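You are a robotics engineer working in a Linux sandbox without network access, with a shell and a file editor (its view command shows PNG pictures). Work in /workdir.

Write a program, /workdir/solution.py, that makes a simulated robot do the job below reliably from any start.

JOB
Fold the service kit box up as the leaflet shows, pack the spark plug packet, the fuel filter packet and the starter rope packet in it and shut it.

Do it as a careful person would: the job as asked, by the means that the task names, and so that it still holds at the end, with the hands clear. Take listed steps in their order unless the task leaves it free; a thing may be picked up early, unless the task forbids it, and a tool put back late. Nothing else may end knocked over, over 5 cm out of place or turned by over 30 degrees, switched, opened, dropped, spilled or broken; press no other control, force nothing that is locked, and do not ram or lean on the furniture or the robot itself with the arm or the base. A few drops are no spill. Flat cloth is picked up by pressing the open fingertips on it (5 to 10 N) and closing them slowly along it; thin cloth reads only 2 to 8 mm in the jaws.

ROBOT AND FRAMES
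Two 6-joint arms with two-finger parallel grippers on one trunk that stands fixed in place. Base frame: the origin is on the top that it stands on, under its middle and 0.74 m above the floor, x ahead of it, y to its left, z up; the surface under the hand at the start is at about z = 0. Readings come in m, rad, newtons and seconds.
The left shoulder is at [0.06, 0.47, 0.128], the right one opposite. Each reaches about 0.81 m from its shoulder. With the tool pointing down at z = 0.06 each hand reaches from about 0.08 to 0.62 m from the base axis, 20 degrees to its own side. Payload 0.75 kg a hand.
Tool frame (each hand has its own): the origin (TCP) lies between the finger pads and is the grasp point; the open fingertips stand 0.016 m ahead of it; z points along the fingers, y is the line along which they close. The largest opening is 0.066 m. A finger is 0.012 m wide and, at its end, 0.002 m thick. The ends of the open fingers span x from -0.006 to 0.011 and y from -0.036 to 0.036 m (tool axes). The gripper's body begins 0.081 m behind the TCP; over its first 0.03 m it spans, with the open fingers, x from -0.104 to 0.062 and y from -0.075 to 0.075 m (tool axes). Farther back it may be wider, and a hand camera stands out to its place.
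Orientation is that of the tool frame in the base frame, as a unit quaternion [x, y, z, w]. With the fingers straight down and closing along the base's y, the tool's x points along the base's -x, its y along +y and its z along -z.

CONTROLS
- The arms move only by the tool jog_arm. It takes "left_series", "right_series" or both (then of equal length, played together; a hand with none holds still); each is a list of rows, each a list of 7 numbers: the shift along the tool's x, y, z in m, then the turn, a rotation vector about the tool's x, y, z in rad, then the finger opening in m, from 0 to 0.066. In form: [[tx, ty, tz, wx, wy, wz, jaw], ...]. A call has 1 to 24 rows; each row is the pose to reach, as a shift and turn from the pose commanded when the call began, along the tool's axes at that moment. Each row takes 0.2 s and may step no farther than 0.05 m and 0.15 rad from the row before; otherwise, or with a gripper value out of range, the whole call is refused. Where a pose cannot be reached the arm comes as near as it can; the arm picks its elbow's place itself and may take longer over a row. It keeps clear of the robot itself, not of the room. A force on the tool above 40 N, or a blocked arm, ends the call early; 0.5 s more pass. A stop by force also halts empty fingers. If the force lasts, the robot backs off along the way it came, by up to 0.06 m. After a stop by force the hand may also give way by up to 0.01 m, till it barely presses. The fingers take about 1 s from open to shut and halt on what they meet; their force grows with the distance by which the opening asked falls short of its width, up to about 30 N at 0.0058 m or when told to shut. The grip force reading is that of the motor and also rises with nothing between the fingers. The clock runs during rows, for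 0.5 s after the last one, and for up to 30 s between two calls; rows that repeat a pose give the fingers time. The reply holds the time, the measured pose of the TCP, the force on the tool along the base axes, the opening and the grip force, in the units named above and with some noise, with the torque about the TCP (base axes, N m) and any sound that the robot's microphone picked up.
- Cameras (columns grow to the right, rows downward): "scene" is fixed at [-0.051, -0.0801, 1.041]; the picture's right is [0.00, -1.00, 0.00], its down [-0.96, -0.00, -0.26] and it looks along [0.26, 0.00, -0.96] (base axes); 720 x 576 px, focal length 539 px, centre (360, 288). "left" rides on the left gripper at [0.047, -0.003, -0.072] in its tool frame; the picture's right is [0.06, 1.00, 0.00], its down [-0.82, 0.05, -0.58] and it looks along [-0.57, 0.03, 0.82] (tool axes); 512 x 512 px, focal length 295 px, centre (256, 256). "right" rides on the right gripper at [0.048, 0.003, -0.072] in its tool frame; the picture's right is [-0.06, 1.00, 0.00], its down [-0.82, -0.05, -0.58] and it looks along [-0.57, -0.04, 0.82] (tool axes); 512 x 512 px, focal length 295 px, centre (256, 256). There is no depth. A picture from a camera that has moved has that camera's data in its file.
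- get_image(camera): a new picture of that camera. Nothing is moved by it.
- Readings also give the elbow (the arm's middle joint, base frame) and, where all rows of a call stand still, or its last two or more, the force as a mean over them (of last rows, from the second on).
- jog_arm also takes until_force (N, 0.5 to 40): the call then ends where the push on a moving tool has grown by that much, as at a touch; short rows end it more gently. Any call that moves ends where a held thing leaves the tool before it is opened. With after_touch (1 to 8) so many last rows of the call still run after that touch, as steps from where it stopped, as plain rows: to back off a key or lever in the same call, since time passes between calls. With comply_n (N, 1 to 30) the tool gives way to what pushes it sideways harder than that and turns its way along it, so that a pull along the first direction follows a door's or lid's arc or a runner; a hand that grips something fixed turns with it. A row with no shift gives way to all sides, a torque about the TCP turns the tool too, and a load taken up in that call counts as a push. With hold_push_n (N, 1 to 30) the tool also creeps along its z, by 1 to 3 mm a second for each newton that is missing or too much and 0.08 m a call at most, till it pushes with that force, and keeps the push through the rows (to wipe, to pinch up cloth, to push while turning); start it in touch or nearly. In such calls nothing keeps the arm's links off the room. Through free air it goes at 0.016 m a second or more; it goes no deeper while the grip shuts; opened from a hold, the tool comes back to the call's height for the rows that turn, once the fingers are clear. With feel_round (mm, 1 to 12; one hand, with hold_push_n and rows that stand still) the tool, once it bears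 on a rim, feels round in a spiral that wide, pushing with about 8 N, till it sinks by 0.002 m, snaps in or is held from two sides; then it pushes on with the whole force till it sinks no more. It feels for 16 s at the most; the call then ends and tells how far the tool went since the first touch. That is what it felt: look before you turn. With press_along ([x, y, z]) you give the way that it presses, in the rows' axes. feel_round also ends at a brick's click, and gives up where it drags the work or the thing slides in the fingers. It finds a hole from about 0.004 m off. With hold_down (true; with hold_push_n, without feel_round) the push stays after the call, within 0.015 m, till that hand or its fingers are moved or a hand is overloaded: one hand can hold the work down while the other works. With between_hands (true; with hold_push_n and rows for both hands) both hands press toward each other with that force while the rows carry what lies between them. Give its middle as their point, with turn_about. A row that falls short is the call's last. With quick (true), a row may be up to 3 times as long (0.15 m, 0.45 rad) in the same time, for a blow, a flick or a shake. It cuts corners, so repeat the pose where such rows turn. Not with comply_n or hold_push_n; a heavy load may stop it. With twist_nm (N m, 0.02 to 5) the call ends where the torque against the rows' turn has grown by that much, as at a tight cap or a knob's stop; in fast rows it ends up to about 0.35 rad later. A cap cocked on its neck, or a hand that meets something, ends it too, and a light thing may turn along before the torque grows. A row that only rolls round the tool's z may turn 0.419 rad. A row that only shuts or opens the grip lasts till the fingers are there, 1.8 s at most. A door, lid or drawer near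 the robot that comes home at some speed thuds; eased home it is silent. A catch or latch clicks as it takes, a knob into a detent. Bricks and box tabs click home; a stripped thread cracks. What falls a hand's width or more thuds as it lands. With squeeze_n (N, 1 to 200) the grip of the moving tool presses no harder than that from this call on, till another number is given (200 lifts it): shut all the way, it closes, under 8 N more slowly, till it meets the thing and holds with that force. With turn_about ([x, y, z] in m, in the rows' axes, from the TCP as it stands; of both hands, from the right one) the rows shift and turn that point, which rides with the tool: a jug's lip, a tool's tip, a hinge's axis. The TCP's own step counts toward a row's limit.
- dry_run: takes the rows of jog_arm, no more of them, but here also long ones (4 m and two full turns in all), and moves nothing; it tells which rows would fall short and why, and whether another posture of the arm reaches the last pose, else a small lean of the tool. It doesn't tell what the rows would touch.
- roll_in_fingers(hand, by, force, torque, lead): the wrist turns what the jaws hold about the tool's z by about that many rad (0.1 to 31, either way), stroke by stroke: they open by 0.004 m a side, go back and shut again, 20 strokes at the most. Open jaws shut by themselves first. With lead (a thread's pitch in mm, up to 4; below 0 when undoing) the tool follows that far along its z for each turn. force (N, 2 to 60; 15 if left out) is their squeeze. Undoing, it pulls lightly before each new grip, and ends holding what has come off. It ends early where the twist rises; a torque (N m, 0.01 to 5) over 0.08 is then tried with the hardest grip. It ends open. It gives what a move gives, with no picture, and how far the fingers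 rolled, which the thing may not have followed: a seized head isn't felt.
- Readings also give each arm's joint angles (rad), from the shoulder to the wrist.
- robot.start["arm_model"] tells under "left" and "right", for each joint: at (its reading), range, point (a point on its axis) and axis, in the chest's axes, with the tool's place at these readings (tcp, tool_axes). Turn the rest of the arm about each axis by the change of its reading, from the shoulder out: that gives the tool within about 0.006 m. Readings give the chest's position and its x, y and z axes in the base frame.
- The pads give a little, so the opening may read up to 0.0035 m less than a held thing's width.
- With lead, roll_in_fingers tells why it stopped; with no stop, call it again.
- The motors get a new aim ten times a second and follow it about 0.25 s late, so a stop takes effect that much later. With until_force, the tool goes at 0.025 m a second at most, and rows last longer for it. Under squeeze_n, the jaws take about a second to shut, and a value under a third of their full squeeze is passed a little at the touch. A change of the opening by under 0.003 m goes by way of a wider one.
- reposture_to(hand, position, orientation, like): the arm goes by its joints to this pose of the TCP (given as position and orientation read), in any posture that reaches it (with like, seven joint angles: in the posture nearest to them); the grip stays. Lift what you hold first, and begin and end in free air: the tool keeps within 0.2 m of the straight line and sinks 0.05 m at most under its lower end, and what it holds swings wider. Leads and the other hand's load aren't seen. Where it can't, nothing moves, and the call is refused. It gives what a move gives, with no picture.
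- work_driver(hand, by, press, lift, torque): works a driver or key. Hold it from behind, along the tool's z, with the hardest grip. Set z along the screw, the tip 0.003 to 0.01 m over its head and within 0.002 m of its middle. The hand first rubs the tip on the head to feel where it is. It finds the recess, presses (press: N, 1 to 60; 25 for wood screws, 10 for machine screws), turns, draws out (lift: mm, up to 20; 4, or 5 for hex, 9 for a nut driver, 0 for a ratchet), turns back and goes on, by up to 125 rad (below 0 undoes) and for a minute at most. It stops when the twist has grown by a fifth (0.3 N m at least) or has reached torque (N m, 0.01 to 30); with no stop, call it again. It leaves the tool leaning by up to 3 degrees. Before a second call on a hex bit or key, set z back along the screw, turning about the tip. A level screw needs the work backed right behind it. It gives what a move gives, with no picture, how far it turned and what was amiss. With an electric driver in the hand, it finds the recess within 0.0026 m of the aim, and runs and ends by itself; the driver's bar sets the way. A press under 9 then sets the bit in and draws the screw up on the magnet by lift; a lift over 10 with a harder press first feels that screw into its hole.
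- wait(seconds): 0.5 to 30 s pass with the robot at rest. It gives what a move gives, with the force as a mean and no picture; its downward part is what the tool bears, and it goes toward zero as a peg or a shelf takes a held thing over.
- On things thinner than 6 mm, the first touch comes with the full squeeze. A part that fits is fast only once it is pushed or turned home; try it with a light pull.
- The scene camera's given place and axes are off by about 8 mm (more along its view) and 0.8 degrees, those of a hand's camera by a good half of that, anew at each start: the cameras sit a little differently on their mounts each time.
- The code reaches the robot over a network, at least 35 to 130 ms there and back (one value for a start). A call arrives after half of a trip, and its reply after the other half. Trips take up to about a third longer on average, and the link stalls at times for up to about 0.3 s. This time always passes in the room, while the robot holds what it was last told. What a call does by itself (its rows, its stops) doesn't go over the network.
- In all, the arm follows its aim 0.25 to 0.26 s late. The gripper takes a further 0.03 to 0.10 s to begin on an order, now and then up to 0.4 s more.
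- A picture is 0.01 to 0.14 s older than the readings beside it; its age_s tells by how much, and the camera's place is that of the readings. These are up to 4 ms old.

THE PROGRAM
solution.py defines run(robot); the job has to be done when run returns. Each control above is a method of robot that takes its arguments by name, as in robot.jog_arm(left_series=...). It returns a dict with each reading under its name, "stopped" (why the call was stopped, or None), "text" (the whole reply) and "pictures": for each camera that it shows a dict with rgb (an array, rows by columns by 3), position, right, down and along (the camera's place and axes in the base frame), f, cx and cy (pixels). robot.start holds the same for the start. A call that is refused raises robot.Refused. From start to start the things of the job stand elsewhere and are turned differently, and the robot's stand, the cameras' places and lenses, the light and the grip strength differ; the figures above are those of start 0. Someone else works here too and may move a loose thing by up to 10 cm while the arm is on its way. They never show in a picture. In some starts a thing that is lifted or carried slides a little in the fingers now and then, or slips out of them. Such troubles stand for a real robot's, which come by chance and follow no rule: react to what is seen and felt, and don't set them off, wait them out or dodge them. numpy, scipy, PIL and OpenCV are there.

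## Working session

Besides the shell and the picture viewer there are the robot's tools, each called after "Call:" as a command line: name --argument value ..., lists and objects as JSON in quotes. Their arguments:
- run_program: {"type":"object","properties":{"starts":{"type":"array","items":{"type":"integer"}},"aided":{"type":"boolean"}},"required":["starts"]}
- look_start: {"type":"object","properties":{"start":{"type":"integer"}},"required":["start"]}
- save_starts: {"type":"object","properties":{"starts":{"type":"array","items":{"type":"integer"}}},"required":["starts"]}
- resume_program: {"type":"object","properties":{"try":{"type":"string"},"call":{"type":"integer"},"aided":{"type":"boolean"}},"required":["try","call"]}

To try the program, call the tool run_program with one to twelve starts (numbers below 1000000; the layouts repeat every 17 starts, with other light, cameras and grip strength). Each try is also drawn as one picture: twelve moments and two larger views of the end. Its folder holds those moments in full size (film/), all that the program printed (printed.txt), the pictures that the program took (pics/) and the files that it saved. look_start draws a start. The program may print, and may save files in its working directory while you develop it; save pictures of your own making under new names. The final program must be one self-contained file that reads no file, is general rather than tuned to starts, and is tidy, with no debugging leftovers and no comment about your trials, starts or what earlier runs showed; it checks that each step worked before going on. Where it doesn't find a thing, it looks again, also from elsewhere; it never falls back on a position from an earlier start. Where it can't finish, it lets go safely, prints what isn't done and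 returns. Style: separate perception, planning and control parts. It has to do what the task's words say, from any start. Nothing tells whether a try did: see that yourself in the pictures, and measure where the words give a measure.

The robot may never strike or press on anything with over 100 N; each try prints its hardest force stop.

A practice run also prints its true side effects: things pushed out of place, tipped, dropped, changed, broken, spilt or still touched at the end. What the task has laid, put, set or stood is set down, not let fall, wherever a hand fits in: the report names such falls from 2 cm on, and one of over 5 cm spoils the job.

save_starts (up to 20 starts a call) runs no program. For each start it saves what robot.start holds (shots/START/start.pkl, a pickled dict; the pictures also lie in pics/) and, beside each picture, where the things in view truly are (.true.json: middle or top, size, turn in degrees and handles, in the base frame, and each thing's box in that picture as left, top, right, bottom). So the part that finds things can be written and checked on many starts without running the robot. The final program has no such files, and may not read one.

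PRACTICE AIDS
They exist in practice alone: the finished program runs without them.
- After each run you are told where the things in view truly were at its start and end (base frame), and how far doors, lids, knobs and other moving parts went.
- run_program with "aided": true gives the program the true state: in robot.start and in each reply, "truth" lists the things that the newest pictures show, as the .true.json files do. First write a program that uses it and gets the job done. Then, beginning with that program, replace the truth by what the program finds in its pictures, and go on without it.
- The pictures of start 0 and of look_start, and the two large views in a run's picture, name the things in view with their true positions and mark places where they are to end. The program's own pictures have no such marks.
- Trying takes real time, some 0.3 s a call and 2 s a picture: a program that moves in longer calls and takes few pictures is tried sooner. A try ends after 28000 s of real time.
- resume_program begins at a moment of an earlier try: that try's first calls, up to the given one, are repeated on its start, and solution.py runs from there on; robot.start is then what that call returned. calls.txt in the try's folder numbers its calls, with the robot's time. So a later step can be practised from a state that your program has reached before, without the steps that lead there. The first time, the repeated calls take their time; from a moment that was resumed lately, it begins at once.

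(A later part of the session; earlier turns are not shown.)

```bash
cd /workdir && cat src/50_servo.py src/60_job.py dev/x.py dev/w.py dev/h.py dev/t_plan.py; cat /tmp/t.py
```

```text
# ======================================================================================
# Control: the arms
# ======================================================================================


class Trouble(Exception):
    """A step did not work."""


class Arm:
    """One arm's latest readings, its last command, and a learnt model of how it trails commands."""

    def __init__(self, hand):
        self.hand = hand
        self.command, self.jaw_command = None, JAW_OPEN
        self.exact = False              # whether the command is known, not guessed
        self.heading = np.zeros(6)
        self.aim = None                 # the last waypoint that was asked for
        # per joint: lag by friction (rad) and sag per unit of gravity torque (rad per N m)
        self.trail = np.array([[2.4, 0], [17.5, -3.6], [7, -1.9], [2, -20], [3, -16], [4, 0]]) / 1000
        self.trail_spread = np.array([np.diag([a, b]) ** 2.0 for a, b in
                                      np.array([[1, 0], [3, 0.5], [2, 0.5], [1, 8], [1, 6], [1.5, 0]]) / 1000])

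    def read(self, reply):
        self.read_pose = pose(reply[self.hand + "_position"],
                              Rotation.from_quat(reply[self.hand + "_orientation"]).as_matrix())
        self.read_joints = np.delete(reply[self.hand + "_joint angles"], 2)
        self.jaw = reply[self.hand + "_grip_width"]
        self.force = np.array(reply[self.hand + "_contact_force"])

    def lead(self, joints, heading):
        """How far the command must lie beyond joints for the arm to get there."""
        return self.trail[:, 0] * heading + self.trail[:, 1] * gravity_torque(self.hand, joints)

    def learn(self, moving):
        """Refine the trailing model, or else the guess at the command, from where the joints that were moving have come to rest."""
        lag = solve_joints(self.hand, self.command) - self.read_joints
        if not self.exact:
            self.command = forward(self.hand, self.read_joints + np.where(moving, self.lead(self.read_joints, self.heading), lag))
            return
        for j, terms in enumerate(np.column_stack([self.heading, gravity_torque(self.hand, self.read_joints)])):
            if moving[j]:
                gain = self.trail_spread[j] @ terms / (terms @ self.trail_spread[j] @ terms + 0.002 ** 2)
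                self.trail[j] += gain * np.clip(lag[j] - terms @ self.trail[j], -0.006, 0.006)
                self.trail_spread[j] -= np.outer(gain, terms @ self.trail_spread[j])


class Servo:
    """Moves the true tool poses along given paths, allowing for joint offsets, friction and sag."""

    ROWS = 24
    SAFE_READING = 34       # N; the robot stops at 40

    def __init__(self, robot, estimator):
        self.robot, self.estimator = robot, estimator
        self.arms = {hand: Arm(hand) for hand in HANDS}
        self.clicks = 0
        self.carrying = False       # otherwise it is no harm when card slides out of the fingers
        self._read(robot.start)
        for hand in HANDS:
            self.guess_command(hand)

    def _read(self, reply):
        self.reply = reply
        self.clicks += str(reply.get("heard")).count("click")
        for arm in self.arms.values():
            arm.read(reply)

    def guess_command(self, hand):
        """The command of an arm that was told to stay where it was, and has since sagged until friction held it."""
        arm = self.arms[hand]
        sag = arm.lead(arm.read_joints, 0)
        lead = np.sign(sag) * np.maximum(np.abs(sag) - arm.trail[:, 0], 0)
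        arm.command, arm.exact = forward(hand, arm.read_joints + lead), False

    def joints(self, hand):
        return solve_joints(hand, self.tool(hand))

    def tool(self, hand):
        arm = self.arms[hand]
        return self.estimator.corrected(hand, arm.read_joints, arm.read_pose)

    def view(self, camera, picture=None):
        picture = picture or self.robot.get_image(camera=camera)["pictures"][camera]
        if camera == "scene":
            return View(camera, picture)
        arm = self.arms[camera]
        return View(camera, picture, arm.read_joints, arm.read_pose, arm.jaw)

    def wait(self, seconds):
        self._read(self.robot.wait(seconds=seconds))

    def synchronise(self, hand):
        """Rows count from the commanded pose, which a stop leaves unknown; naming a pose outright, in free air, mends that."""
        arm = self.arms[hand]
        if arm.exact:
            return
        self.guess_command(hand)
        T = raised(arm.command, 0.004)
        try:
            self._read(self.robot.reposture_to(hand=hand, position=T[:3, 3].tolist(), like=np.insert(arm.read_joints, 2, 0).tolist(),
                                               orientation=Rotation.from_matrix(T[:3, :3]).as_quat().tolist()))
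            arm.command, arm.exact = T, True
        except self.robot.Refused:
            pass

    def _targets(self, hand, path, onward):
        """Commanded poses, jaw openings and joint headings that make the arm pass through path."""
        arm, offsets, rows = self.arms[hand], self.estimator.offsets(hand), []
        before = anchor = solve_joints(hand, arm.aim.pose) - offsets if onward else arm.read_joints
        heading = arm.heading
        for joints, jaw, force in path:
            yielding, joints = joint_yield(hand, joints, force), joints - offsets
            change = joints - anchor
            moving = np.abs(change) > 0.0012
            heading, anchor = np.where(moving, np.sign(change), heading), np.where(moving, joints, anchor)
            if np.abs(joints - before).max() < 1e-5:
                heading = np.where(np.abs(yielding) > 0.002, np.sign(yielding), heading)
            if force.any():
                shares = np.linspace(1, 0.3, 15)
                readings = np.linalg.norm(np.outer(shares, force) + friction_force(hand, joints, heading), axis=1)
                yielding = yielding * shares[np.argmin(np.maximum(readings, self.SAFE_READING))]
            rows.append((forward(hand, joints + arm.lead(joints, heading) + yielding), jaw, heading, np.abs(change) > 0.004))
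            before = joints
        return rows

    def _play(self, targets, options):
        """Send the targets, cut into rows of allowed length, in as few calls as may be."""
        commands, rows = {hand: self.arms[hand].command for hand in targets}, []
        for k in range(max(map(len, targets.values()))):
            due = {hand: path[min(k, len(path) - 1)] for hand, path in targets.items()}
            steps = np.array([pose_step(commands[hand], due[hand][0]) for hand in due])
            parts = int((np.linalg.norm(steps.reshape(-1, 2, 3), axis=2) / [0.048, 0.145]).max()) + 1
            rows += [{hand: (blend(commands[hand], target[0], (i + 1) / parts), *target[1:3]) for hand, target in due.items()}
                     for i in range(parts)]
            commands = {hand: target[0] for hand, target in due.items()}
        while rows:
            batch, rows = rows[:self.ROWS], rows[self.ROWS:]
            self._read(self.robot.jog_arm(**options, **{
                hand + "_series": [[*pose_step(self.arms[hand].command, row[hand][0]).tolist(), float(row[hand][1])] for row in batch]
                for hand in targets}))
            for hand, row in batch[-1].items():
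                self.arms[hand].command, self.arms[hand].jaw_command, self.arms[hand].heading = row
            stop = self.reply["stopped"] or next((key for key in self.reply if "out of reach" in key), None)
            if stop:
                for hand in targets:
                    self.guess_command(hand)
                if "left the tool" not in stop or self.carrying:
                    raise Trouble("the arm %s" % stop)
                rows = batch[min(int(re.search(r"row (\d+)", stop).group(1)), len(batch)) - 1:] + rows

    def follow(self, paths, free=False, onward=False, **options):
        """Play {hand: [(true joint angles, jaw, force to exert), ...]}, one entry a row; free says that nothing is touched."""
        targets = {hand: self._targets(hand, path, onward) for hand, path in paths.items()}
        for hand, path in paths.items():
            self.arms[hand].aim = Waypoint(forward(hand, path[-1][0]), *path[-1][1:])
        self._play(targets, options)
        if free:
            for hand, rows in targets.items():
                self.arms[hand].learn(rows[-1][3])

    def straight(self, hand, waypoints, step=0.02, turn=0.1, start=None):
        """Rows along straight tool moves through waypoints."""
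        last, path = start or Waypoint(self.tool(hand), self.arms[hand].jaw_command), []
        for point in waypoints:
            point = Waypoint(*point)
            point = point._replace(jaw=last.jaw if point.jaw is None else point.jaw)
            move = pose_step(last.pose, point.pose)
            n = max(1, int(np.ceil(max(np.linalg.norm(move[:3]) / step, np.linalg.norm(move[3:]) / turn,
                                       abs(point.jaw - last.jaw) / 0.012, np.linalg.norm(point.force - last.force) / 6))))
            path += [(solve_joints(hand, blend(last.pose, point.pose, t)), last.jaw + t * (point.jaw - last.jaw),
                      last.force + t * (point.force - last.force)) for t in np.arange(1, n + 1) / n]
            last = point
        return path

    def move(self, hand, waypoints, step=0.02, turn=0.1, free=False, onward=False, braced=False, **options):
        """onward goes on from the last waypoint, not from where the tool is; braced has the other hand, which is
        pressing down, push against this one's sideways forces."""
        paths = {hand: self.straight(hand, waypoints, step, turn, self.arms[hand].aim if onward else None)}
        if braced:
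            T, jaw, _ = self.arms[OTHER[hand]].aim
            paths[OTHER[hand]] = [(solve_joints(OTHER[hand], T), jaw, bracing(force)) for _, _, force in paths[hand]]
        self.follow(paths, free, onward, **options)

    def settle(self, hand, T, within=0.0012):
        """Correct what is left of the error at T, in free air."""
        for _ in range(3):
            if np.linalg.norm(self.tool(hand)[:3, 3] - T[:3, 3]) < within:
                return
            self.move(hand, [(T, None)])

    def grip(self, hand, jaw, **options):
        arm = self.arms[hand]
        self._play({hand: [(arm.command, jaw, arm.heading)] * 2}, options)


# ======================================================================================
# Control: the job
# ======================================================================================


class Worker:
    """Moves the hands about the room and does single steps on the carton."""

    def __init__(self, robot):
        self.estimator, self.room = Estimator(), Room()
        self.servo, self.planner = Servo(robot, self.estimator), Planner(self.room, self.estimator)
        self.angles = dict(FLAT)
        self.held = None            # the hand that presses the carton down, and its pose on the carton

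    @property
    def carton(self):
        return self.estimator.carton

    # ---- free moves ----

    def obstacles(self, hand):
        other = OTHER[hand]
        return np.vstack([carton_balls(self.angles, table=self.carton), self.room.packet_balls(self.room.packets),
                          arm_balls(other, self.servo.joints(other), self.servo.arms[other].jaw)])

    def go(self, hand, point, may_park=True):
        """Take a hand through free air to a waypoint; the other hand makes room if it has to."""
        arm, goal, other = self.servo.arms[hand], solve_joints(hand, point.pose), OTHER[hand]
        self.servo.synchronise(hand)
        may_park = may_park and not (self.held and self.held[0] == other)
        if may_park and gap_between(arm_balls(hand, goal, JAW_OPEN), arm_balls(other, self.servo.joints(other), JAW_OPEN)) < 0.03:
            self.park(other)
        rows = self.planner.transit(hand, self.servo.joints(hand), goal, (arm.jaw, point.jaw), self.obstacles(hand))
        if rows is None and may_park:
            self.park(other)
            rows = self.planner.transit(hand, self.servo.joints(hand), goal, (arm.jaw, point.jaw), self.obstacles(hand))
        if rows is None:
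            raise Trouble("the %s hand has no free way" % hand)
        self.servo.follow({hand: [(q, point.jaw, NO_FORCE) for q in rows]}, free=True)

    def park(self, hand):
        if self.held and self.held[0] == hand:
            self.let_go()
        if np.abs(self.servo.tool(hand) - Planner.PARKED[hand]).max() > 0.08:
            self.go(hand, Waypoint(Planner.PARKED[hand], JAW_OPEN), may_park=False)

    def play(self, hand, waypoints, step=0.01, **options):
        braced = bool(self.held) and self.held[0] != hand and options.get("onward", False)
        self.servo.move(hand, placed(self.carton, waypoints), step, 0.14, braced=braced, **options)

    # ---- holding the carton down ----

    def press(self, hand, point):
        """Touch down lightly, then press from the height that was felt; gives the waypoint at that height."""
        self.play(hand, [Waypoint(raised(point.pose, 0.007), point.jaw), Waypoint(point.pose, point.jaw),
                         Waypoint(point.pose, point.jaw, -5 * EZ)], 0.006)
        felt = self.servo.tool(hand)[2, 3] - point.pose[2, 3]
        if felt > 0.005:
            raise Trouble("the %s hand came down on something" % hand)
        point = point._replace(pose=raised(point.pose, felt))
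        self.play(hand, [point._replace(force=-5 * EZ), point], onward=True)
        return point

    def hold(self, hand, T):
        self.go(hand, Waypoint(self.carton @ raised(T, HOVER), 0.045))
        self.look(hand)
        self.play(hand, [Waypoint(raised(T, 0.014), 0.0)], free=True)
        self.press(hand, Waypoint(T, 0.0, bracing(NO_FORCE)))
        self.held = hand, T

    def let_go(self):
        if self.held:
            hand, self.held = self.held[0], None
            here = self.servo.tool(hand)
            self.servo.move(hand, [(here, None), (raised(here, 0.004), None), (withdrawn(raised(here, 0.004), HOVER), None)], 0.012)

    # ---- strokes ----

    def perform(self, step, stance):
        hand, legs = stance.hand, stance.stroke.legs
        if not (self.held and self.held[0] != hand and np.allclose(self.held[1], stance.hold)):
            self.let_go()
            self.park(hand)
            self.hold(OTHER[hand], stance.hold)
        self.go(hand, placed(self.carton, legs["hover"])[0])
        self.look(hand)
        getattr(self, "_" + step.kind)(hand, legs)
        self.angles = dict(step.shapes[-1])

    def _lift(self, hand, legs):
        self.play(hand, legs["hover"] + legs["reach"][:1])
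        self.play(hand, legs["reach"][1:], 0.003, onward=True)
        self.note(hand, legs["reach"][-1])
        self.play(hand, legs["work"], onward=True)
        self.note(hand, legs["work"][-1])
        self.play(hand, legs["leave"], onward=True)

    def _fold(self, hand, legs):
        self.play(hand, legs["reach"])
        self.play(hand, legs["work"], 0.006, onward=True)
        self.note(hand, legs["work"][-1])
        self.play(hand, legs["back"] + legs["leave"], onward=True)

    def _pinch(self, hand, legs):
        self.play(hand, legs["reach"])
        self.servo.grip(hand, 0.0, squeeze_n=12)
        self.play(hand, legs["work"])
        self.note(hand, legs["work"][-1])
        self.play(hand, legs["back"], onward=True)
        self.play(hand, legs["leave"], squeeze_n=200)

    def _roll(self, hand, legs):
        self.play(hand, legs["reach"])
        self.play(hand, legs["work"], 0.004, onward=True)
        self.servo.grip(hand, 0.0)
        self.note(hand, legs["work"][-1])
        self.play(hand, legs["leave"])

    def _shut(self, hand, legs):
        self.play(hand, legs["reach"])
        self.play(hand, legs["work"], onward=True)
        self.park(OTHER[hand])
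        self.play(hand, legs["tuck"], 0.005, onward=True)
        self.note(hand, legs["tuck"][-1])
        self.play(hand, legs["leave"], onward=True)

    # ---- sliding the carton ----

    def slide(self, goal):
        """Slide the carton to the planner's place number goal, in legs with a look after each."""
        self.let_go()
        for _ in range(16):
            here = table_place(self.carton)
            route = self.planner.route(self.angles, here, goal)
            efforts = np.r_[0, np.cumsum(self.planner.effort(np.diff(route, axis=0)))]
            if efforts[-1] < 0.02:
                return
            room = self.planner.carton_clearance(self.angles, route[efforts < 0.2]).min()
            hand, handle, count = self.planner.slide_grip(self.angles, route[efforts < np.interp(room, [0.01, 0.05], [0.11, 0.22])])
            if hand is None:
                raise Trouble("no hand can slide the carton")
            self.park(OTHER[hand])
            self.go(hand, placed(self.carton, [handle.hover])[0])
            self.look(hand)
            self._drag(hand, handle, route[:count] + np.outer(np.linspace(1, 0, count), Planner.moves(here, table_place(self.carton))))
            self.look(hand)

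    def _drag(self, hand, handle, route):
        grip = handle.grip
        if handle.pinch:
            self.play(hand, [grip])
            self.servo.grip(hand, 0.0)
            carried = Waypoint(raised(grip.pose, 0.002), 0.0)
        else:
            carried = self.press(hand, grip)
        self.servo.move(hand, [placed(T, [carried])[0] for T in table_pose(*route.T)], 0.014, 0.1, onward=True)
        self.estimator.place_carton(table_place(self.servo.tool(hand) @ inverse(grip.pose)), 0.008, 0.05)
        self.play(hand, [Waypoint(grip.pose, grip.jaw), handle.hover], 0.012)


from w import *
def wrist_force(S,hand):
    a=S.arms[hand]; q=a.read_joints
    tau=(solve_joints(hand,a.command)-q-a.trail[:,1]*gravity_torque(hand,q))*JOINT_STIFFNESS
    J=np.stack([joint_yield(hand,q,e)*JOINT_STIFFNESS for e in np.eye(3)],1); w=1/(a.trail[:,0]*JOINT_STIFFNESS+.1)
    return np.linalg.lstsq(J*w[:,None],tau*w,rcond=None)[0]
class X(DW):
    def note(s,hand,p,tag=''):
        a=s.servo.arms[hand]; C=s.carton; t=inverse(C)@s.servo.tool(hand); s.pic(hand); R=C[:3,:3].T
        h=s.held and 'hold %s |F|%.0f'%(((transform(inverse(C)@s.servo.tool(s.held[0]),TIP)-transform(s.held[1],TIP))*1e3).round(),np.linalg.norm(s.servo.arms[s.held[0]].force))
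        s.state('  err %s f %s |F|%.0f w %.1f %s'%((transform(t,TIP)-transform(p.pose,TIP))*1e3,(R@wrist_force(s.servo,hand)).round(),np.linalg.norm(a.force),a.jaw*1e3,h))
# dev wrapper round Worker: truth-aided look, notes, snapshots
from h import *
import json
pl=lambda t:np.array([*t['centre'][:2],t['yaw']*DEG])
class DW(Worker):
    def __init__(s,robot,snap=None,save=True):
        st=pickle.load(open('/workdir/runs/%s/snap%d.pkl'%snap,'rb')) if snap else None
        s.r=Proxy(robot,st['n'] if st else 0); Worker.__init__(s,s.r); s.save=save
        if st:
            s.estimator.__dict__.update(st['E']); s.angles=st['ang']; s.r.truth=st['truth']; s.held=st.get('held'); s.room.__dict__.update(st.get('room',{}))
            for h in HANDS: s.servo.arms[h].__dict__.update(st['arms'][h],exact=st['arms'][h].get('exact',True))
        T=s.r.truth
        if s.room.leaflet is None:
            s.room.leaflet=pl(T['box leaflet']); s.room.trinkets=[t['centre'][:2] for k,t in T.items() if 'spray' in k]
            s.room.packets={k:pl(T[k+' packet']) for k in PACKETS if k+' packet' in T}
    def snap(s,tag=''):
        pickle.dump(dict(n=s.r.n,E=s.estimator.__dict__,ang=s.angles,held=s.held,room=s.room.__dict__,truth=s.r.truth,arms={h:s.servo.arms[h].__dict__ for h in HANDS}),open('snap%d.pkl'%s.r.n,'wb')); print('SNAP',s.r.n,tag)
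    def tang(s):
        a=dict(s.angles)
        for k,t in s.r.truth.items():
            if 'now' in t and t['n']==s.r.n: a[k.replace('lid wing','wing').replace('lid flap','flap')]=t['now']*DEG
        return a
    def state(s,tag=''):
        b=s.r.truth['service kit box']
        print(s.r.n,tag,'box',b['centre'],b['yaw'],b['tilt'],' '.join('%s=%.0f'%(SHORT(k),t['now']) for k,t in s.r.truth.items() if 'now' in t and abs(t['now'])>1 and t['n']==s.r.n))
    def pic(s,cam):
        v=s.servo.view(cam)
        if s.save: pickle.dump(dict(v={k:x for k,x in v.__dict__.items() if k not in('tan','robot')},E=s.estimator.__dict__,ang=s.tang(),believed=dict(s.angles),truth=s.r.truth),open('v%03d_%s.pkl'%(s.r.n,cam),'wb'))
        return v
    def look(s,hand,quiet=True):
        v=s.pic(hand); s.angles=s.tang(); E=s.estimator; E.loosen_carton(.003,.024)
        f=E.observe_carton(v,s.angles,PANELS)
        if f is None: E.place_carton(pl(s.r.truth['service kit box']),.003,.02); f=E.observe_carton(v,s.angles,PANELS); print('   refit',f and f[2:])
        if not quiet: s.state('look')
    def note(s,hand,p,tag=''):
        a=s.servo.arms[hand]; C=s.carton; t=inverse(C)@s.servo.tool(hand); s.pic(hand)
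        s.state('  err %s F %s w %.1f'%((transform(t,TIP)-transform(p.pose,TIP))*1e3,(C[:3,:3].T@a.force).round(),a.jaw*1e3))
    def do(s,mk,name,later=()):
        for k in range(3):
            ch=Choices(mk(s.angles,name)); st=s.planner.stance(ch,s.carton,s.held)
            if st.score>.4: break
            g=s.planner.best_place(s.angles,table_place(s.carton),[[[ch]]]+list(later)); print('slide to',s.planner.places[g]*[1e3,1e3,1/DEG]); s.slide(g); s.state('slid')
        print('==',ch.step.kind,name,st.hand,'score %.2f cost %.2f'%(st.score,st.stroke.cost),'hold',None if st.hold is None else (transform(st.hold,TIP)[:2]*1e3,(st.hold[:3,2]*100).round()))
        s.perform(ch.step,st); s.look(st.hand,False)
# dev harness: proxy that logs, keeps truth, and snapshots state for resume
import sys,pickle,os,time,glob
from core import *
np.set_printoptions(precision=1,suppress=True,linewidth=220)
class Proxy:
    def __init__(s,r,n=0):
        s._r=r; s.start=r.start; s.Refused=r.Refused; s.n=n; s.truth={}; s.log=open('log.pkl','ab'); s.take(r.start)
    def take(s,r):
        for t in r.get('truth') or []: s.truth[t['name'].replace('service kit box ','')]=dict(t,n=s.n)
    def __getattr__(s,name):
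        def f(**k):
            s.n+=1; r=getattr(s._r,name)(**k); s.take(r)
            for key in r:
                if not key.startswith(('left_','right_','chest')) and 'joints allow' not in key and 'stops so far' not in key and not key.startswith('stopped') and key not in('stopped','text','t','truth','pictures','taken'): print('   [%d]'%s.n,key,r[key])
            if r['stopped']: print('   [%d] STOP'%s.n,r['stopped'])
            pickle.dump((s.n,name,k,{a:b for a,b in r.items() if a not in('pictures','text')}),s.log); s.log.flush()
            if name=='get_image':
                s.lastpic=(s.n,k['camera'])
                cv2.imwrite('c%03d_%s.png'%s.lastpic,r['pictures'][k['camera']]['rgb'][:,:,::-1])
            return r
        return f
SHORT=lambda k:''.join(w[0] for w in k.split()).upper() if ' ' in k else k
class Dev:
    def __init__(s,robot,snap=None):
        st=pickle.load(open('/workdir/runs/%s/snap%d.pkl'%snap,'rb')) if snap else None
        s.r=Proxy(robot,st['n'] if st else 0); s.E=Estimator(); s.S=Servo(s.r,s.E); s.ang=dict(FLAT); s.x={}
        if st:
            s.E.__dict__.update(st['E']); s.ang=st['ang']; s.x=st['x']; s.r.truth=st['truth']
            for h in HANDS: s.S.arms[h].__dict__.update(st['arms'][h])
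    def snap(s,tag=''):
        pickle.dump(dict(n=s.r.n,E=s.E.__dict__,ang=s.ang,x=s.x,truth=s.r.truth,arms={h:s.S.arms[h].__dict__ for h in HANDS}),open('snap%d.pkl'%s.r.n,'wb')); print('SNAP',s.r.n,tag)
    def tbox(s):
        b=s.r.truth['service kit box']; return [*b['centre'][:2],b['yaw']*DEG]
    def tang(s):
        for k,t in s.r.truth.items():
            if 'now' in t: s.ang[k.replace('lid wing','wing').replace('lid flap','flap')]=t['now']*DEG
    def state(s,tag=''):
        b=s.r.truth['service kit box']
        print(s.r.n,tag,'box',b['centre'],b['yaw'],b['tilt'],' '.join('%s%s=%.0f'%('' if t['n']==s.r.n else '~',SHORT(k),t['now']) for k,t in s.r.truth.items() if 'now' in t and abs(t['now'])>1))
    def see(s,cam,tag='',names=None,loose=.003):
        v=s.S.view(cam); s.tang(); s.E.loosen_carton(loose,loose*8)
        f=s.E.observe_carton(v,s.ang,names or PANELS)
        pickle.dump(dict(v={k:x for k,x in v.__dict__.items() if k not in('tan','robot')},E=s.E.__dict__,ang=dict(s.ang),truth=s.r.truth),open('v%03d_%s.pkl'%(s.r.n,cam),'wb'))
        s.state('%s fit=%s'%(tag,f and '%d/%.2f'%f[2:])); return v
    def show(s,h,T=None,tag='',side=0):
        a=s.S.arms[h]; t=s.S.tool(h); tip=transform(inverse(s.E.carton)@t,fingertip(side,a.jaw))
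        print(s.r.n,tag,h[0],'tip',tip*1e3,*(['err',(t-T)[:3,3]*1e3] if T is not None else []),'F',s.E.carton[:3,:3].T@a.force,'w %.1f'%(a.jaw*1e3))
import sys,json,time; sys.path.insert(0,'/workdir/dev')
from core import *
np.set_printoptions(precision=2,suppress=True,linewidth=200)
def truth(n):
    T={}
    for c in('left','right','scene'):
        for t in json.load(open('/workdir/shots/%d/pics/000_%s.true.json'%(n,c)))['things']: T[t['name']]=t
    return T
pl=lambda t:np.array([*t['centre'][:2],t['yaw']*DEG])
def room_of(n):
    T=truth(n); R=Room(); R.leaflet=pl(T['box leaflet']); R.trinkets=[t['centre'][:2] for k,t in T.items() if 'spray' in k]
    R.packets={k:pl(T[k+' packet']) for k in PACKETS if k+' packet' in T}
    return R,pl(T['service kit box'])
if __name__=='__main__':
    ang=dict(FLAT); steps=[]
    for mk,name in [(f,s+' side') for s in SIDES for f in(lift_step,fold_step)]+[(ear_step,s+e) for s in SIDES for e in(' front ear',' back ear')]+[(f,'inner wall') for f in(lift_step,fold_step,roll_step)]+[(f,n) for n in('left wing','right wing','flap') for f in(lift_step,fold_step)]:
        t=time.time(); st=mk(ang,name); t1=time.time(); ch=Choices(st); ang=st.shapes[-1]; steps.append(ch)
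        print(st.kind,name,'%.1f %.1f'%(t1-t,time.time()-t1),'strokes ok',(ch.stroke_ratings>.6).sum(),'/',len(st.strokes),'keys',len(ch.keys[0][0]),'holds',len(ch.holds),'pairs>1',(ch.pair_ratings>1).any(0).sum())
    import pickle; pickle.dump(steps,open('/tmp/steps.pkl','wb'))
import sys,pickle,time; sys.path.insert(0,'/workdir/dev')
from core import *
np.set_printoptions(precision=1,suppress=True,linewidth=200)
st=pickle.load(open('/workdir/runs/052_start4/snap396.pkl','rb')); ang=st['ang']
E=Estimator(); E.__dict__.update(st['E']); R=Room(); R.__dict__.update(st['room']); P=Planner(R,E)
costs,gaps,_=P.slides(ang,table_place(E.carton)); pl=P.places[gaps>.01]; pl=pl[np.random.default_rng(0).permutation(len(pl))[:400]]
for f,n in((raise_step,'back wall'),(shut_step,'lid')):
    ch=Choices(f(ang,n)); sc=P.survey(ch,pl); print(n,len(ch.holds),(ch.hold_ratings>.8).sum(),(sc>.4).mean(),(sc>.7).mean()); ang=ch.step.shapes[-1]
for k,l in ch.step.strokes[0].legs.items():
    for p in l: print(k,transform(p.pose,fingertip(-1,p.jaw))*1e3,round(np.arcsin(-p.pose[1,2])/DEG),round(p.jaw*1e3),p.force)
```

```bash
cd /workdir && cat src/20_perception.py
```

```text
# ======================================================================================
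# Perception
# ======================================================================================


class View:
    """One picture with its camera's data as given, and the colour maps drawn from it."""

    def __init__(self, camera, picture, joints=None, tool=None, jaw=None):
        self.camera, self.joints, self.tool, self.jaw = camera, joints, tool, jaw
        axes = np.column_stack([picture["right"], picture["down"], picture["along"]])
        self.given = pose(picture["position"], Rotation.from_matrix(axes).as_matrix())
        self.f, self.centre = picture["f"], np.array([picture["cx"], picture["cy"]]) - 0.5
        self.rgb = np.ascontiguousarray(picture["rgb"])
        self.size = np.array(self.rgb.shape[1::-1])
        r, g, b = np.moveaxis(self.rgb.astype(np.float32), 2, 0)
        self.tan = (r + g) / 2 - 0.75 * b          # high on card, lower on wood, near zero on the robot
        dark = ((self.rgb.max(2) < 110) & (r - b < 0.12 * r + 8)).astype(np.uint8)
        dark = cv2.morphologyEx(dark, cv2.MORPH_OPEN, np.ones((7, 7), np.uint8))
        self.robot = cv2.dilate(dark, np.ones((9, 9), np.uint8))

    def project(self, eye, points):
        """Pixels of points seen from the camera pose eye; points behind it land far outside."""
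        p = (points - eye[:3, 3]) @ eye[:3, :3]
        return np.where(p[..., 2:] > 0.01, self.f * p[..., :2] / np.maximum(p[..., 2:], 0.01) + self.centre, -1e4)

    def on_plane(self, eye, pixels, z):
        rays = lifted((np.asarray(pixels, float) - self.centre) / self.f, 1.0) @ eye[:3, :3].T
        return eye[:3, 3] + rays * (z - eye[2, 3]) / np.minimum(rays[..., 2:], -1e-3)

    def shows(self, pixels, border=3):
        return ((pixels > border) & (pixels < self.size - 1 - border)).all(-1)

    def pose_jacobian(self, eye, points):
        """Change of each pixel with a small shift and turn of the camera along its own axes."""
        x, y, z = ((points - eye[:3, 3]) @ eye[:3, :3]).T
        x, y, o = x / z, y / z, np.zeros_like(z)
        return self.f * np.stack([np.stack([-1 / z, o, x / z, x * y, -1 - x * x, y], -1),
                                  np.stack([o, -1 / z, y / z, 1 + y * y, -x * y, -x], -1)], 1)


def sample(image, pixels, outside=0.0):
    flat = np.asarray(pixels, np.float32).reshape(-1, 2)
    padded = np.resize(flat, (-(-max(len(flat), 1) // 512), 512, 2))
    values = cv2.remap(image, padded[..., 0], padded[..., 1], cv2.INTER_LINEAR, borderValue=outside)
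    return values.reshape((-1,) + image.shape[2:])[:len(flat)].reshape(np.shape(pixels)[:-1] + image.shape[2:])


def nudge(step):
    return pose(step[:3], rotation(step[3:]))


def pose_step(A, B):
    D = inverse(A) @ B
    return np.r_[D[:3, 3], rotation_vector(D[:3, :3])]


def edge_normals(view, eye, points, tangents, outward):
    """Pixels of edge points, and the picture direction across each edge that leads off its face."""
    pixels = view.project(eye, points)
    along = unit(view.project(eye, points + 1e-4 * tangents) - pixels)
    across = np.stack([along[:, 1], -along[:, 0]], -1)
    off_face = view.project(eye, points + 1e-4 * outward) - pixels
    return pixels, across * np.sign((across * off_face).sum(1, keepdims=True))


def find_steps(image, hidden, pixels, normals, reach):
    """Distance along each normal to the clearest fall in image, and how clear that fall is."""
    offsets = np.arange(-reach - 2, reach + 2.01, 0.5)
    line = pixels[:, None] + offsets[:, None] * normals[:, None]
    v = sample(image, line)
    fall = (v[:, :-4] + v[:, 1:-3] - v[:, 3:-1] - v[:, 4:]) / 2 / np.maximum(v[:, :-4], 60)
    fall[sample(hidden, line, 1)[:, 2:-2] > 0] = 0
    offsets = offsets[2:-2]
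    best = np.clip(np.argmax(fall * np.exp(-0.5 * (offsets / reach) ** 2), 1), 1, len(offsets) - 2)
    a, b, c = (fall[np.arange(len(best)), best + k] for k in (-1, 0, 1))
    return offsets[best] + 0.5 * np.clip((a - c) / (2 * np.minimum(a - 2 * b + c, -1e-6)), -1, 1), b


def hidden_by_card(eye, points, poses, skip=()):
    """Which points (carton frame) have a panel between them and the camera."""
    hidden = np.zeros(len(points), bool)
    for name, T in poses.items():
        if name in skip:
            continue
        back = inverse(T)
        a, b = transform(back, eye[:3, 3]) - CARD / 2 * EZ, transform(back, points) - CARD / 2 * EZ
        through = (a[2] * b[:, 2] < 0) & (np.abs(b[:, 2]) > 0.7 * CARD)
        if through.any():
            hits = a + (b[through] - a) * (a[2] / (a[2] - b[through, 2:]))
            hidden[through] |= inside_outline(PANELS[name].outline, hits[:, :2])
    return hidden


def visible_edges(view, eye, angles, names):
    """Points, tangents and outward directions of the cut edges of these panels that the camera sees."""
    poses, found = panel_poses(angles), [np.zeros((0, 9))]
    for name in names:
        if name not in CUT_EDGES:
            continue
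        T, (flat, tangents) = poses[name], CUT_EDGES[name]
        local_eye = transform(inverse(T), eye[:3, 3])
        points = lifted(flat, CARD if local_eye[2] > CARD / 2 else 0.0)
        steep = np.abs(unit(local_eye - points)[:, 2]) > 0.15
        tangents = lifted(tangents, 0.0)
        found.append(np.hstack([transform(T, points), tangents @ T[:3, :3].T, np.cross(tangents, EZ) @ T[:3, :3].T])[steep])
    edges = np.vstack(found)
    edges = edges[view.shows(view.project(eye, edges[:, :3]))]
    edges = edges[~hidden_by_card(eye, edges[:, :3], poses)]
    return edges[:, :3], edges[:, 3:6], edges[:, 6:]


EdgeFit = namedtuple("EdgeFit", "eye information matched share")


def fit_edges(view, start, prior, covariance, edges_from, reaches, image=None, hidden=None):
    """Camera pose that lays model edges on the picture's edges, held near prior by covariance."""
    image = view.tan if image is None else image
    hidden = view.robot if hidden is None else hidden
    eye, stiffness = start, np.linalg.inv(covariance)
    for reach in reaches:
        points, tangents, outward = edges_from(eye)
        if len(points) < 12:
            return None
        pixels, normals = edge_normals(view, eye, points, tangents, outward)
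        shift, clearness = find_steps(image, hidden, pixels, normals, reach)
        in_view = max(1, (sample(hidden, pixels, 1) == 0).sum())
        keep = clearness > 0.13
        points, normals, target = points[keep], normals[keep], (pixels + shift[:, None] * normals)[keep]
        if len(points) < 12:
            return None
        scale = max(0.5, reach / 5)
        for _ in range(4):
            miss = ((target - view.project(eye, points)) * normals).sum(1)
            J = np.einsum("ni,nij->nj", normals, view.pose_jacobian(eye, points))
            weight = 0.15 / (scale ** 2 + miss ** 2)
            information = J.T @ (J * weight[:, None])
            eye = eye @ nudge(np.linalg.solve(information + stiffness,
                                              J.T @ (weight * miss) + stiffness @ pose_step(eye, prior)))
    matched = int((np.abs(miss) < 1.0).sum())
    return EdgeFit(eye, information, matched, matched / in_view)


def fit_edges_widely(view, prior, covariance, edges_from, **maps):
    """fit_edges from starts spread over the prior's uncertainty; the best match is returned."""
    points = edges_from(prior)[0]
    if len(points) < 12:
        return None
    J = view.pose_jacobian(prior, points).reshape(-1, 6)
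    root = np.linalg.cholesky(covariance)
    _, spread, ways = np.linalg.svd(J @ root / np.sqrt(len(points)), full_matrices=False)
    widest = float(np.clip(2 * spread[0], 5, 40))
    reaches = [widest * k for k in (1, 0.7, 0.5, 0.3, 0.2) if widest * k > 4] + [4, 3]
    starts = [prior] + [prior @ nudge(root @ way * k) for k in (1.3, -1.3, 2.6, -2.6)
                        for way, pixels in zip(ways[:3], spread) if pixels * abs(k) > 5]
    best = None
    for start in starts:
        fit = fit_edges(view, start, prior, covariance, edges_from, reaches, **maps)
        if fit and (best is None or fit.matched * fit.share > best.matched * best.share):
            best = fit
        if best and best.share > 0.7 and best.matched > 100:
            break
    return best


def _finger_edges():
    found = []
    for s in (-1, 1):
        for a, b, outward in (((8.5, 33, 15.5), (-1.5, 33, 15.5), (0, -1, 0)), ((-2, 33, 13), (-6.8, 33, -14), (0, -1, 0)),
                              ((8.7, 35, 14.3), (13.2, 43.6, -8.3), (1, 0, 0))):
            points, tangents = along_segments([np.array([a, b]) * [1e-3, s * 1e-3, 1e-3]], 0.001)
            found.append((points, tangents, np.tile(np.multiply(outward, [1, s, 1]), (len(points), 1))))
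    return tuple(np.vstack(part) for part in zip(*found))


FINGER_EDGES = _finger_edges()


class Estimator:
    """Kalman filter over the arms' joint offsets, the cameras' mounting errors and the carton's place."""

    OFFSETS = {"left": slice(0, 6), "right": slice(12, 18)}
    MOUNT = {"left": slice(6, 12), "right": slice(18, 24), "scene": slice(24, 30)}
    CARTON = slice(30, 33)
    PICTURE_NOISE = np.diag(np.r_[[0.0005] * 3, [0.002] * 3] ** 2)

    def __init__(self):
        arm = [0.015, 0.012, 0.012, 0.04, 0.04, 0.04, 0.004, 0.004, 0.006, 0.007, 0.007, 0.007]
        self.state = np.zeros(33)
        self.covariance = np.diag(np.array(arm + arm + [0.008, 0.008, 0.016, 0.012, 0.012, 0.012, 1, 1, 1]) ** 2)

    @property
    def carton(self):
        return table_pose(*self.state[self.CARTON])

    def offsets(self, hand):
        return self.state[self.OFFSETS[hand]]

    def corrected(self, hand, joints, read_pose, state=None):
        """True pose of something on the hand whose pose is read as read_pose."""
        offsets = (self.state if state is None else state)[self.OFFSETS[hand]]
        return forward(hand, joints + offsets) @ inverse(forward(hand, joints)) @ read_pose

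    def eye(self, view, state=None):
        """True pose of the view's camera in the base frame."""
        state = self.state if state is None else state
        eye = view.given @ nudge(state[self.MOUNT[view.camera]])
        return eye if view.camera == "scene" else self.corrected(view.camera, view.joints, eye, state)

    def carton_eye(self, view, state=None):
        state = self.state if state is None else state
        return inverse(table_pose(*state[self.CARTON])) @ self.eye(view, state)

    def place_carton(self, place, shift, turn):
        """Take a new guess at the carton's place, that uncertain and unrelated to all else."""
        self.state[self.CARTON] = place
        self.covariance[self.CARTON, :] = self.covariance[:, self.CARTON] = 0
        self.loosen_carton(shift, turn)

    def loosen_carton(self, shift, turn):
        self.covariance[self.CARTON, self.CARTON] += np.diag([shift ** 2, shift ** 2, turn ** 2])

    def _linearised(self, predict, state):
        eye = predict(state)
        return eye, np.stack([pose_step(eye, predict(state + 1e-5 * e)) for e in np.eye(len(state))], 1) / 1e-5

    def _fuse(self, predict, edges_from, view, least_matched, least_share, **maps):
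        eye, H = self._linearised(predict, self.state)
        spread = H @ self.covariance @ H.T + self.PICTURE_NOISE
        fit = fit_edges_widely(view, eye, spread * 4, edges_from, **maps)
        if fit is None or fit.matched < least_matched or fit.share < least_share:
            return None
        noise = np.linalg.inv(fit.information + np.eye(6)) + self.PICTURE_NOISE
        state = self.state
        for _ in range(2):
            eye, H = self._linearised(predict, state)
            surprise = pose_step(eye, fit.eye) + H @ (state - self.state)
            weight = np.linalg.inv(H @ self.covariance @ H.T + noise)
            gain = self.covariance @ H.T @ weight
            state = self.state + gain @ surprise
        if surprise @ weight @ surprise > 45:
            return None
        self.state, self.covariance = state, self.covariance - gain @ H @ self.covariance
        self.covariance = (self.covariance + self.covariance.T) / 2
        return fit

    def observe_carton(self, view, angles, names):
        """Learn from the edges of the named panels; gives the fit, or None if they were not found."""
        return self._fuse(lambda state: self.carton_eye(view, state),
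                          lambda eye: visible_edges(view, eye, angles, names), view, 45, 0.45)

    def observe_fingers(self, view):
        """Learn a hand camera's mounting from the outline of the open fingertips."""
        mount = inverse(view.tool) @ view.given
        return self._fuse(lambda state: mount @ nudge(state[self.MOUNT[view.camera]]), lambda eye: FINGER_EDGES,
                          view, 90, 0.75, image=np.float32(150) - np.minimum(view.tan, 100), hidden=0 * view.robot)
```

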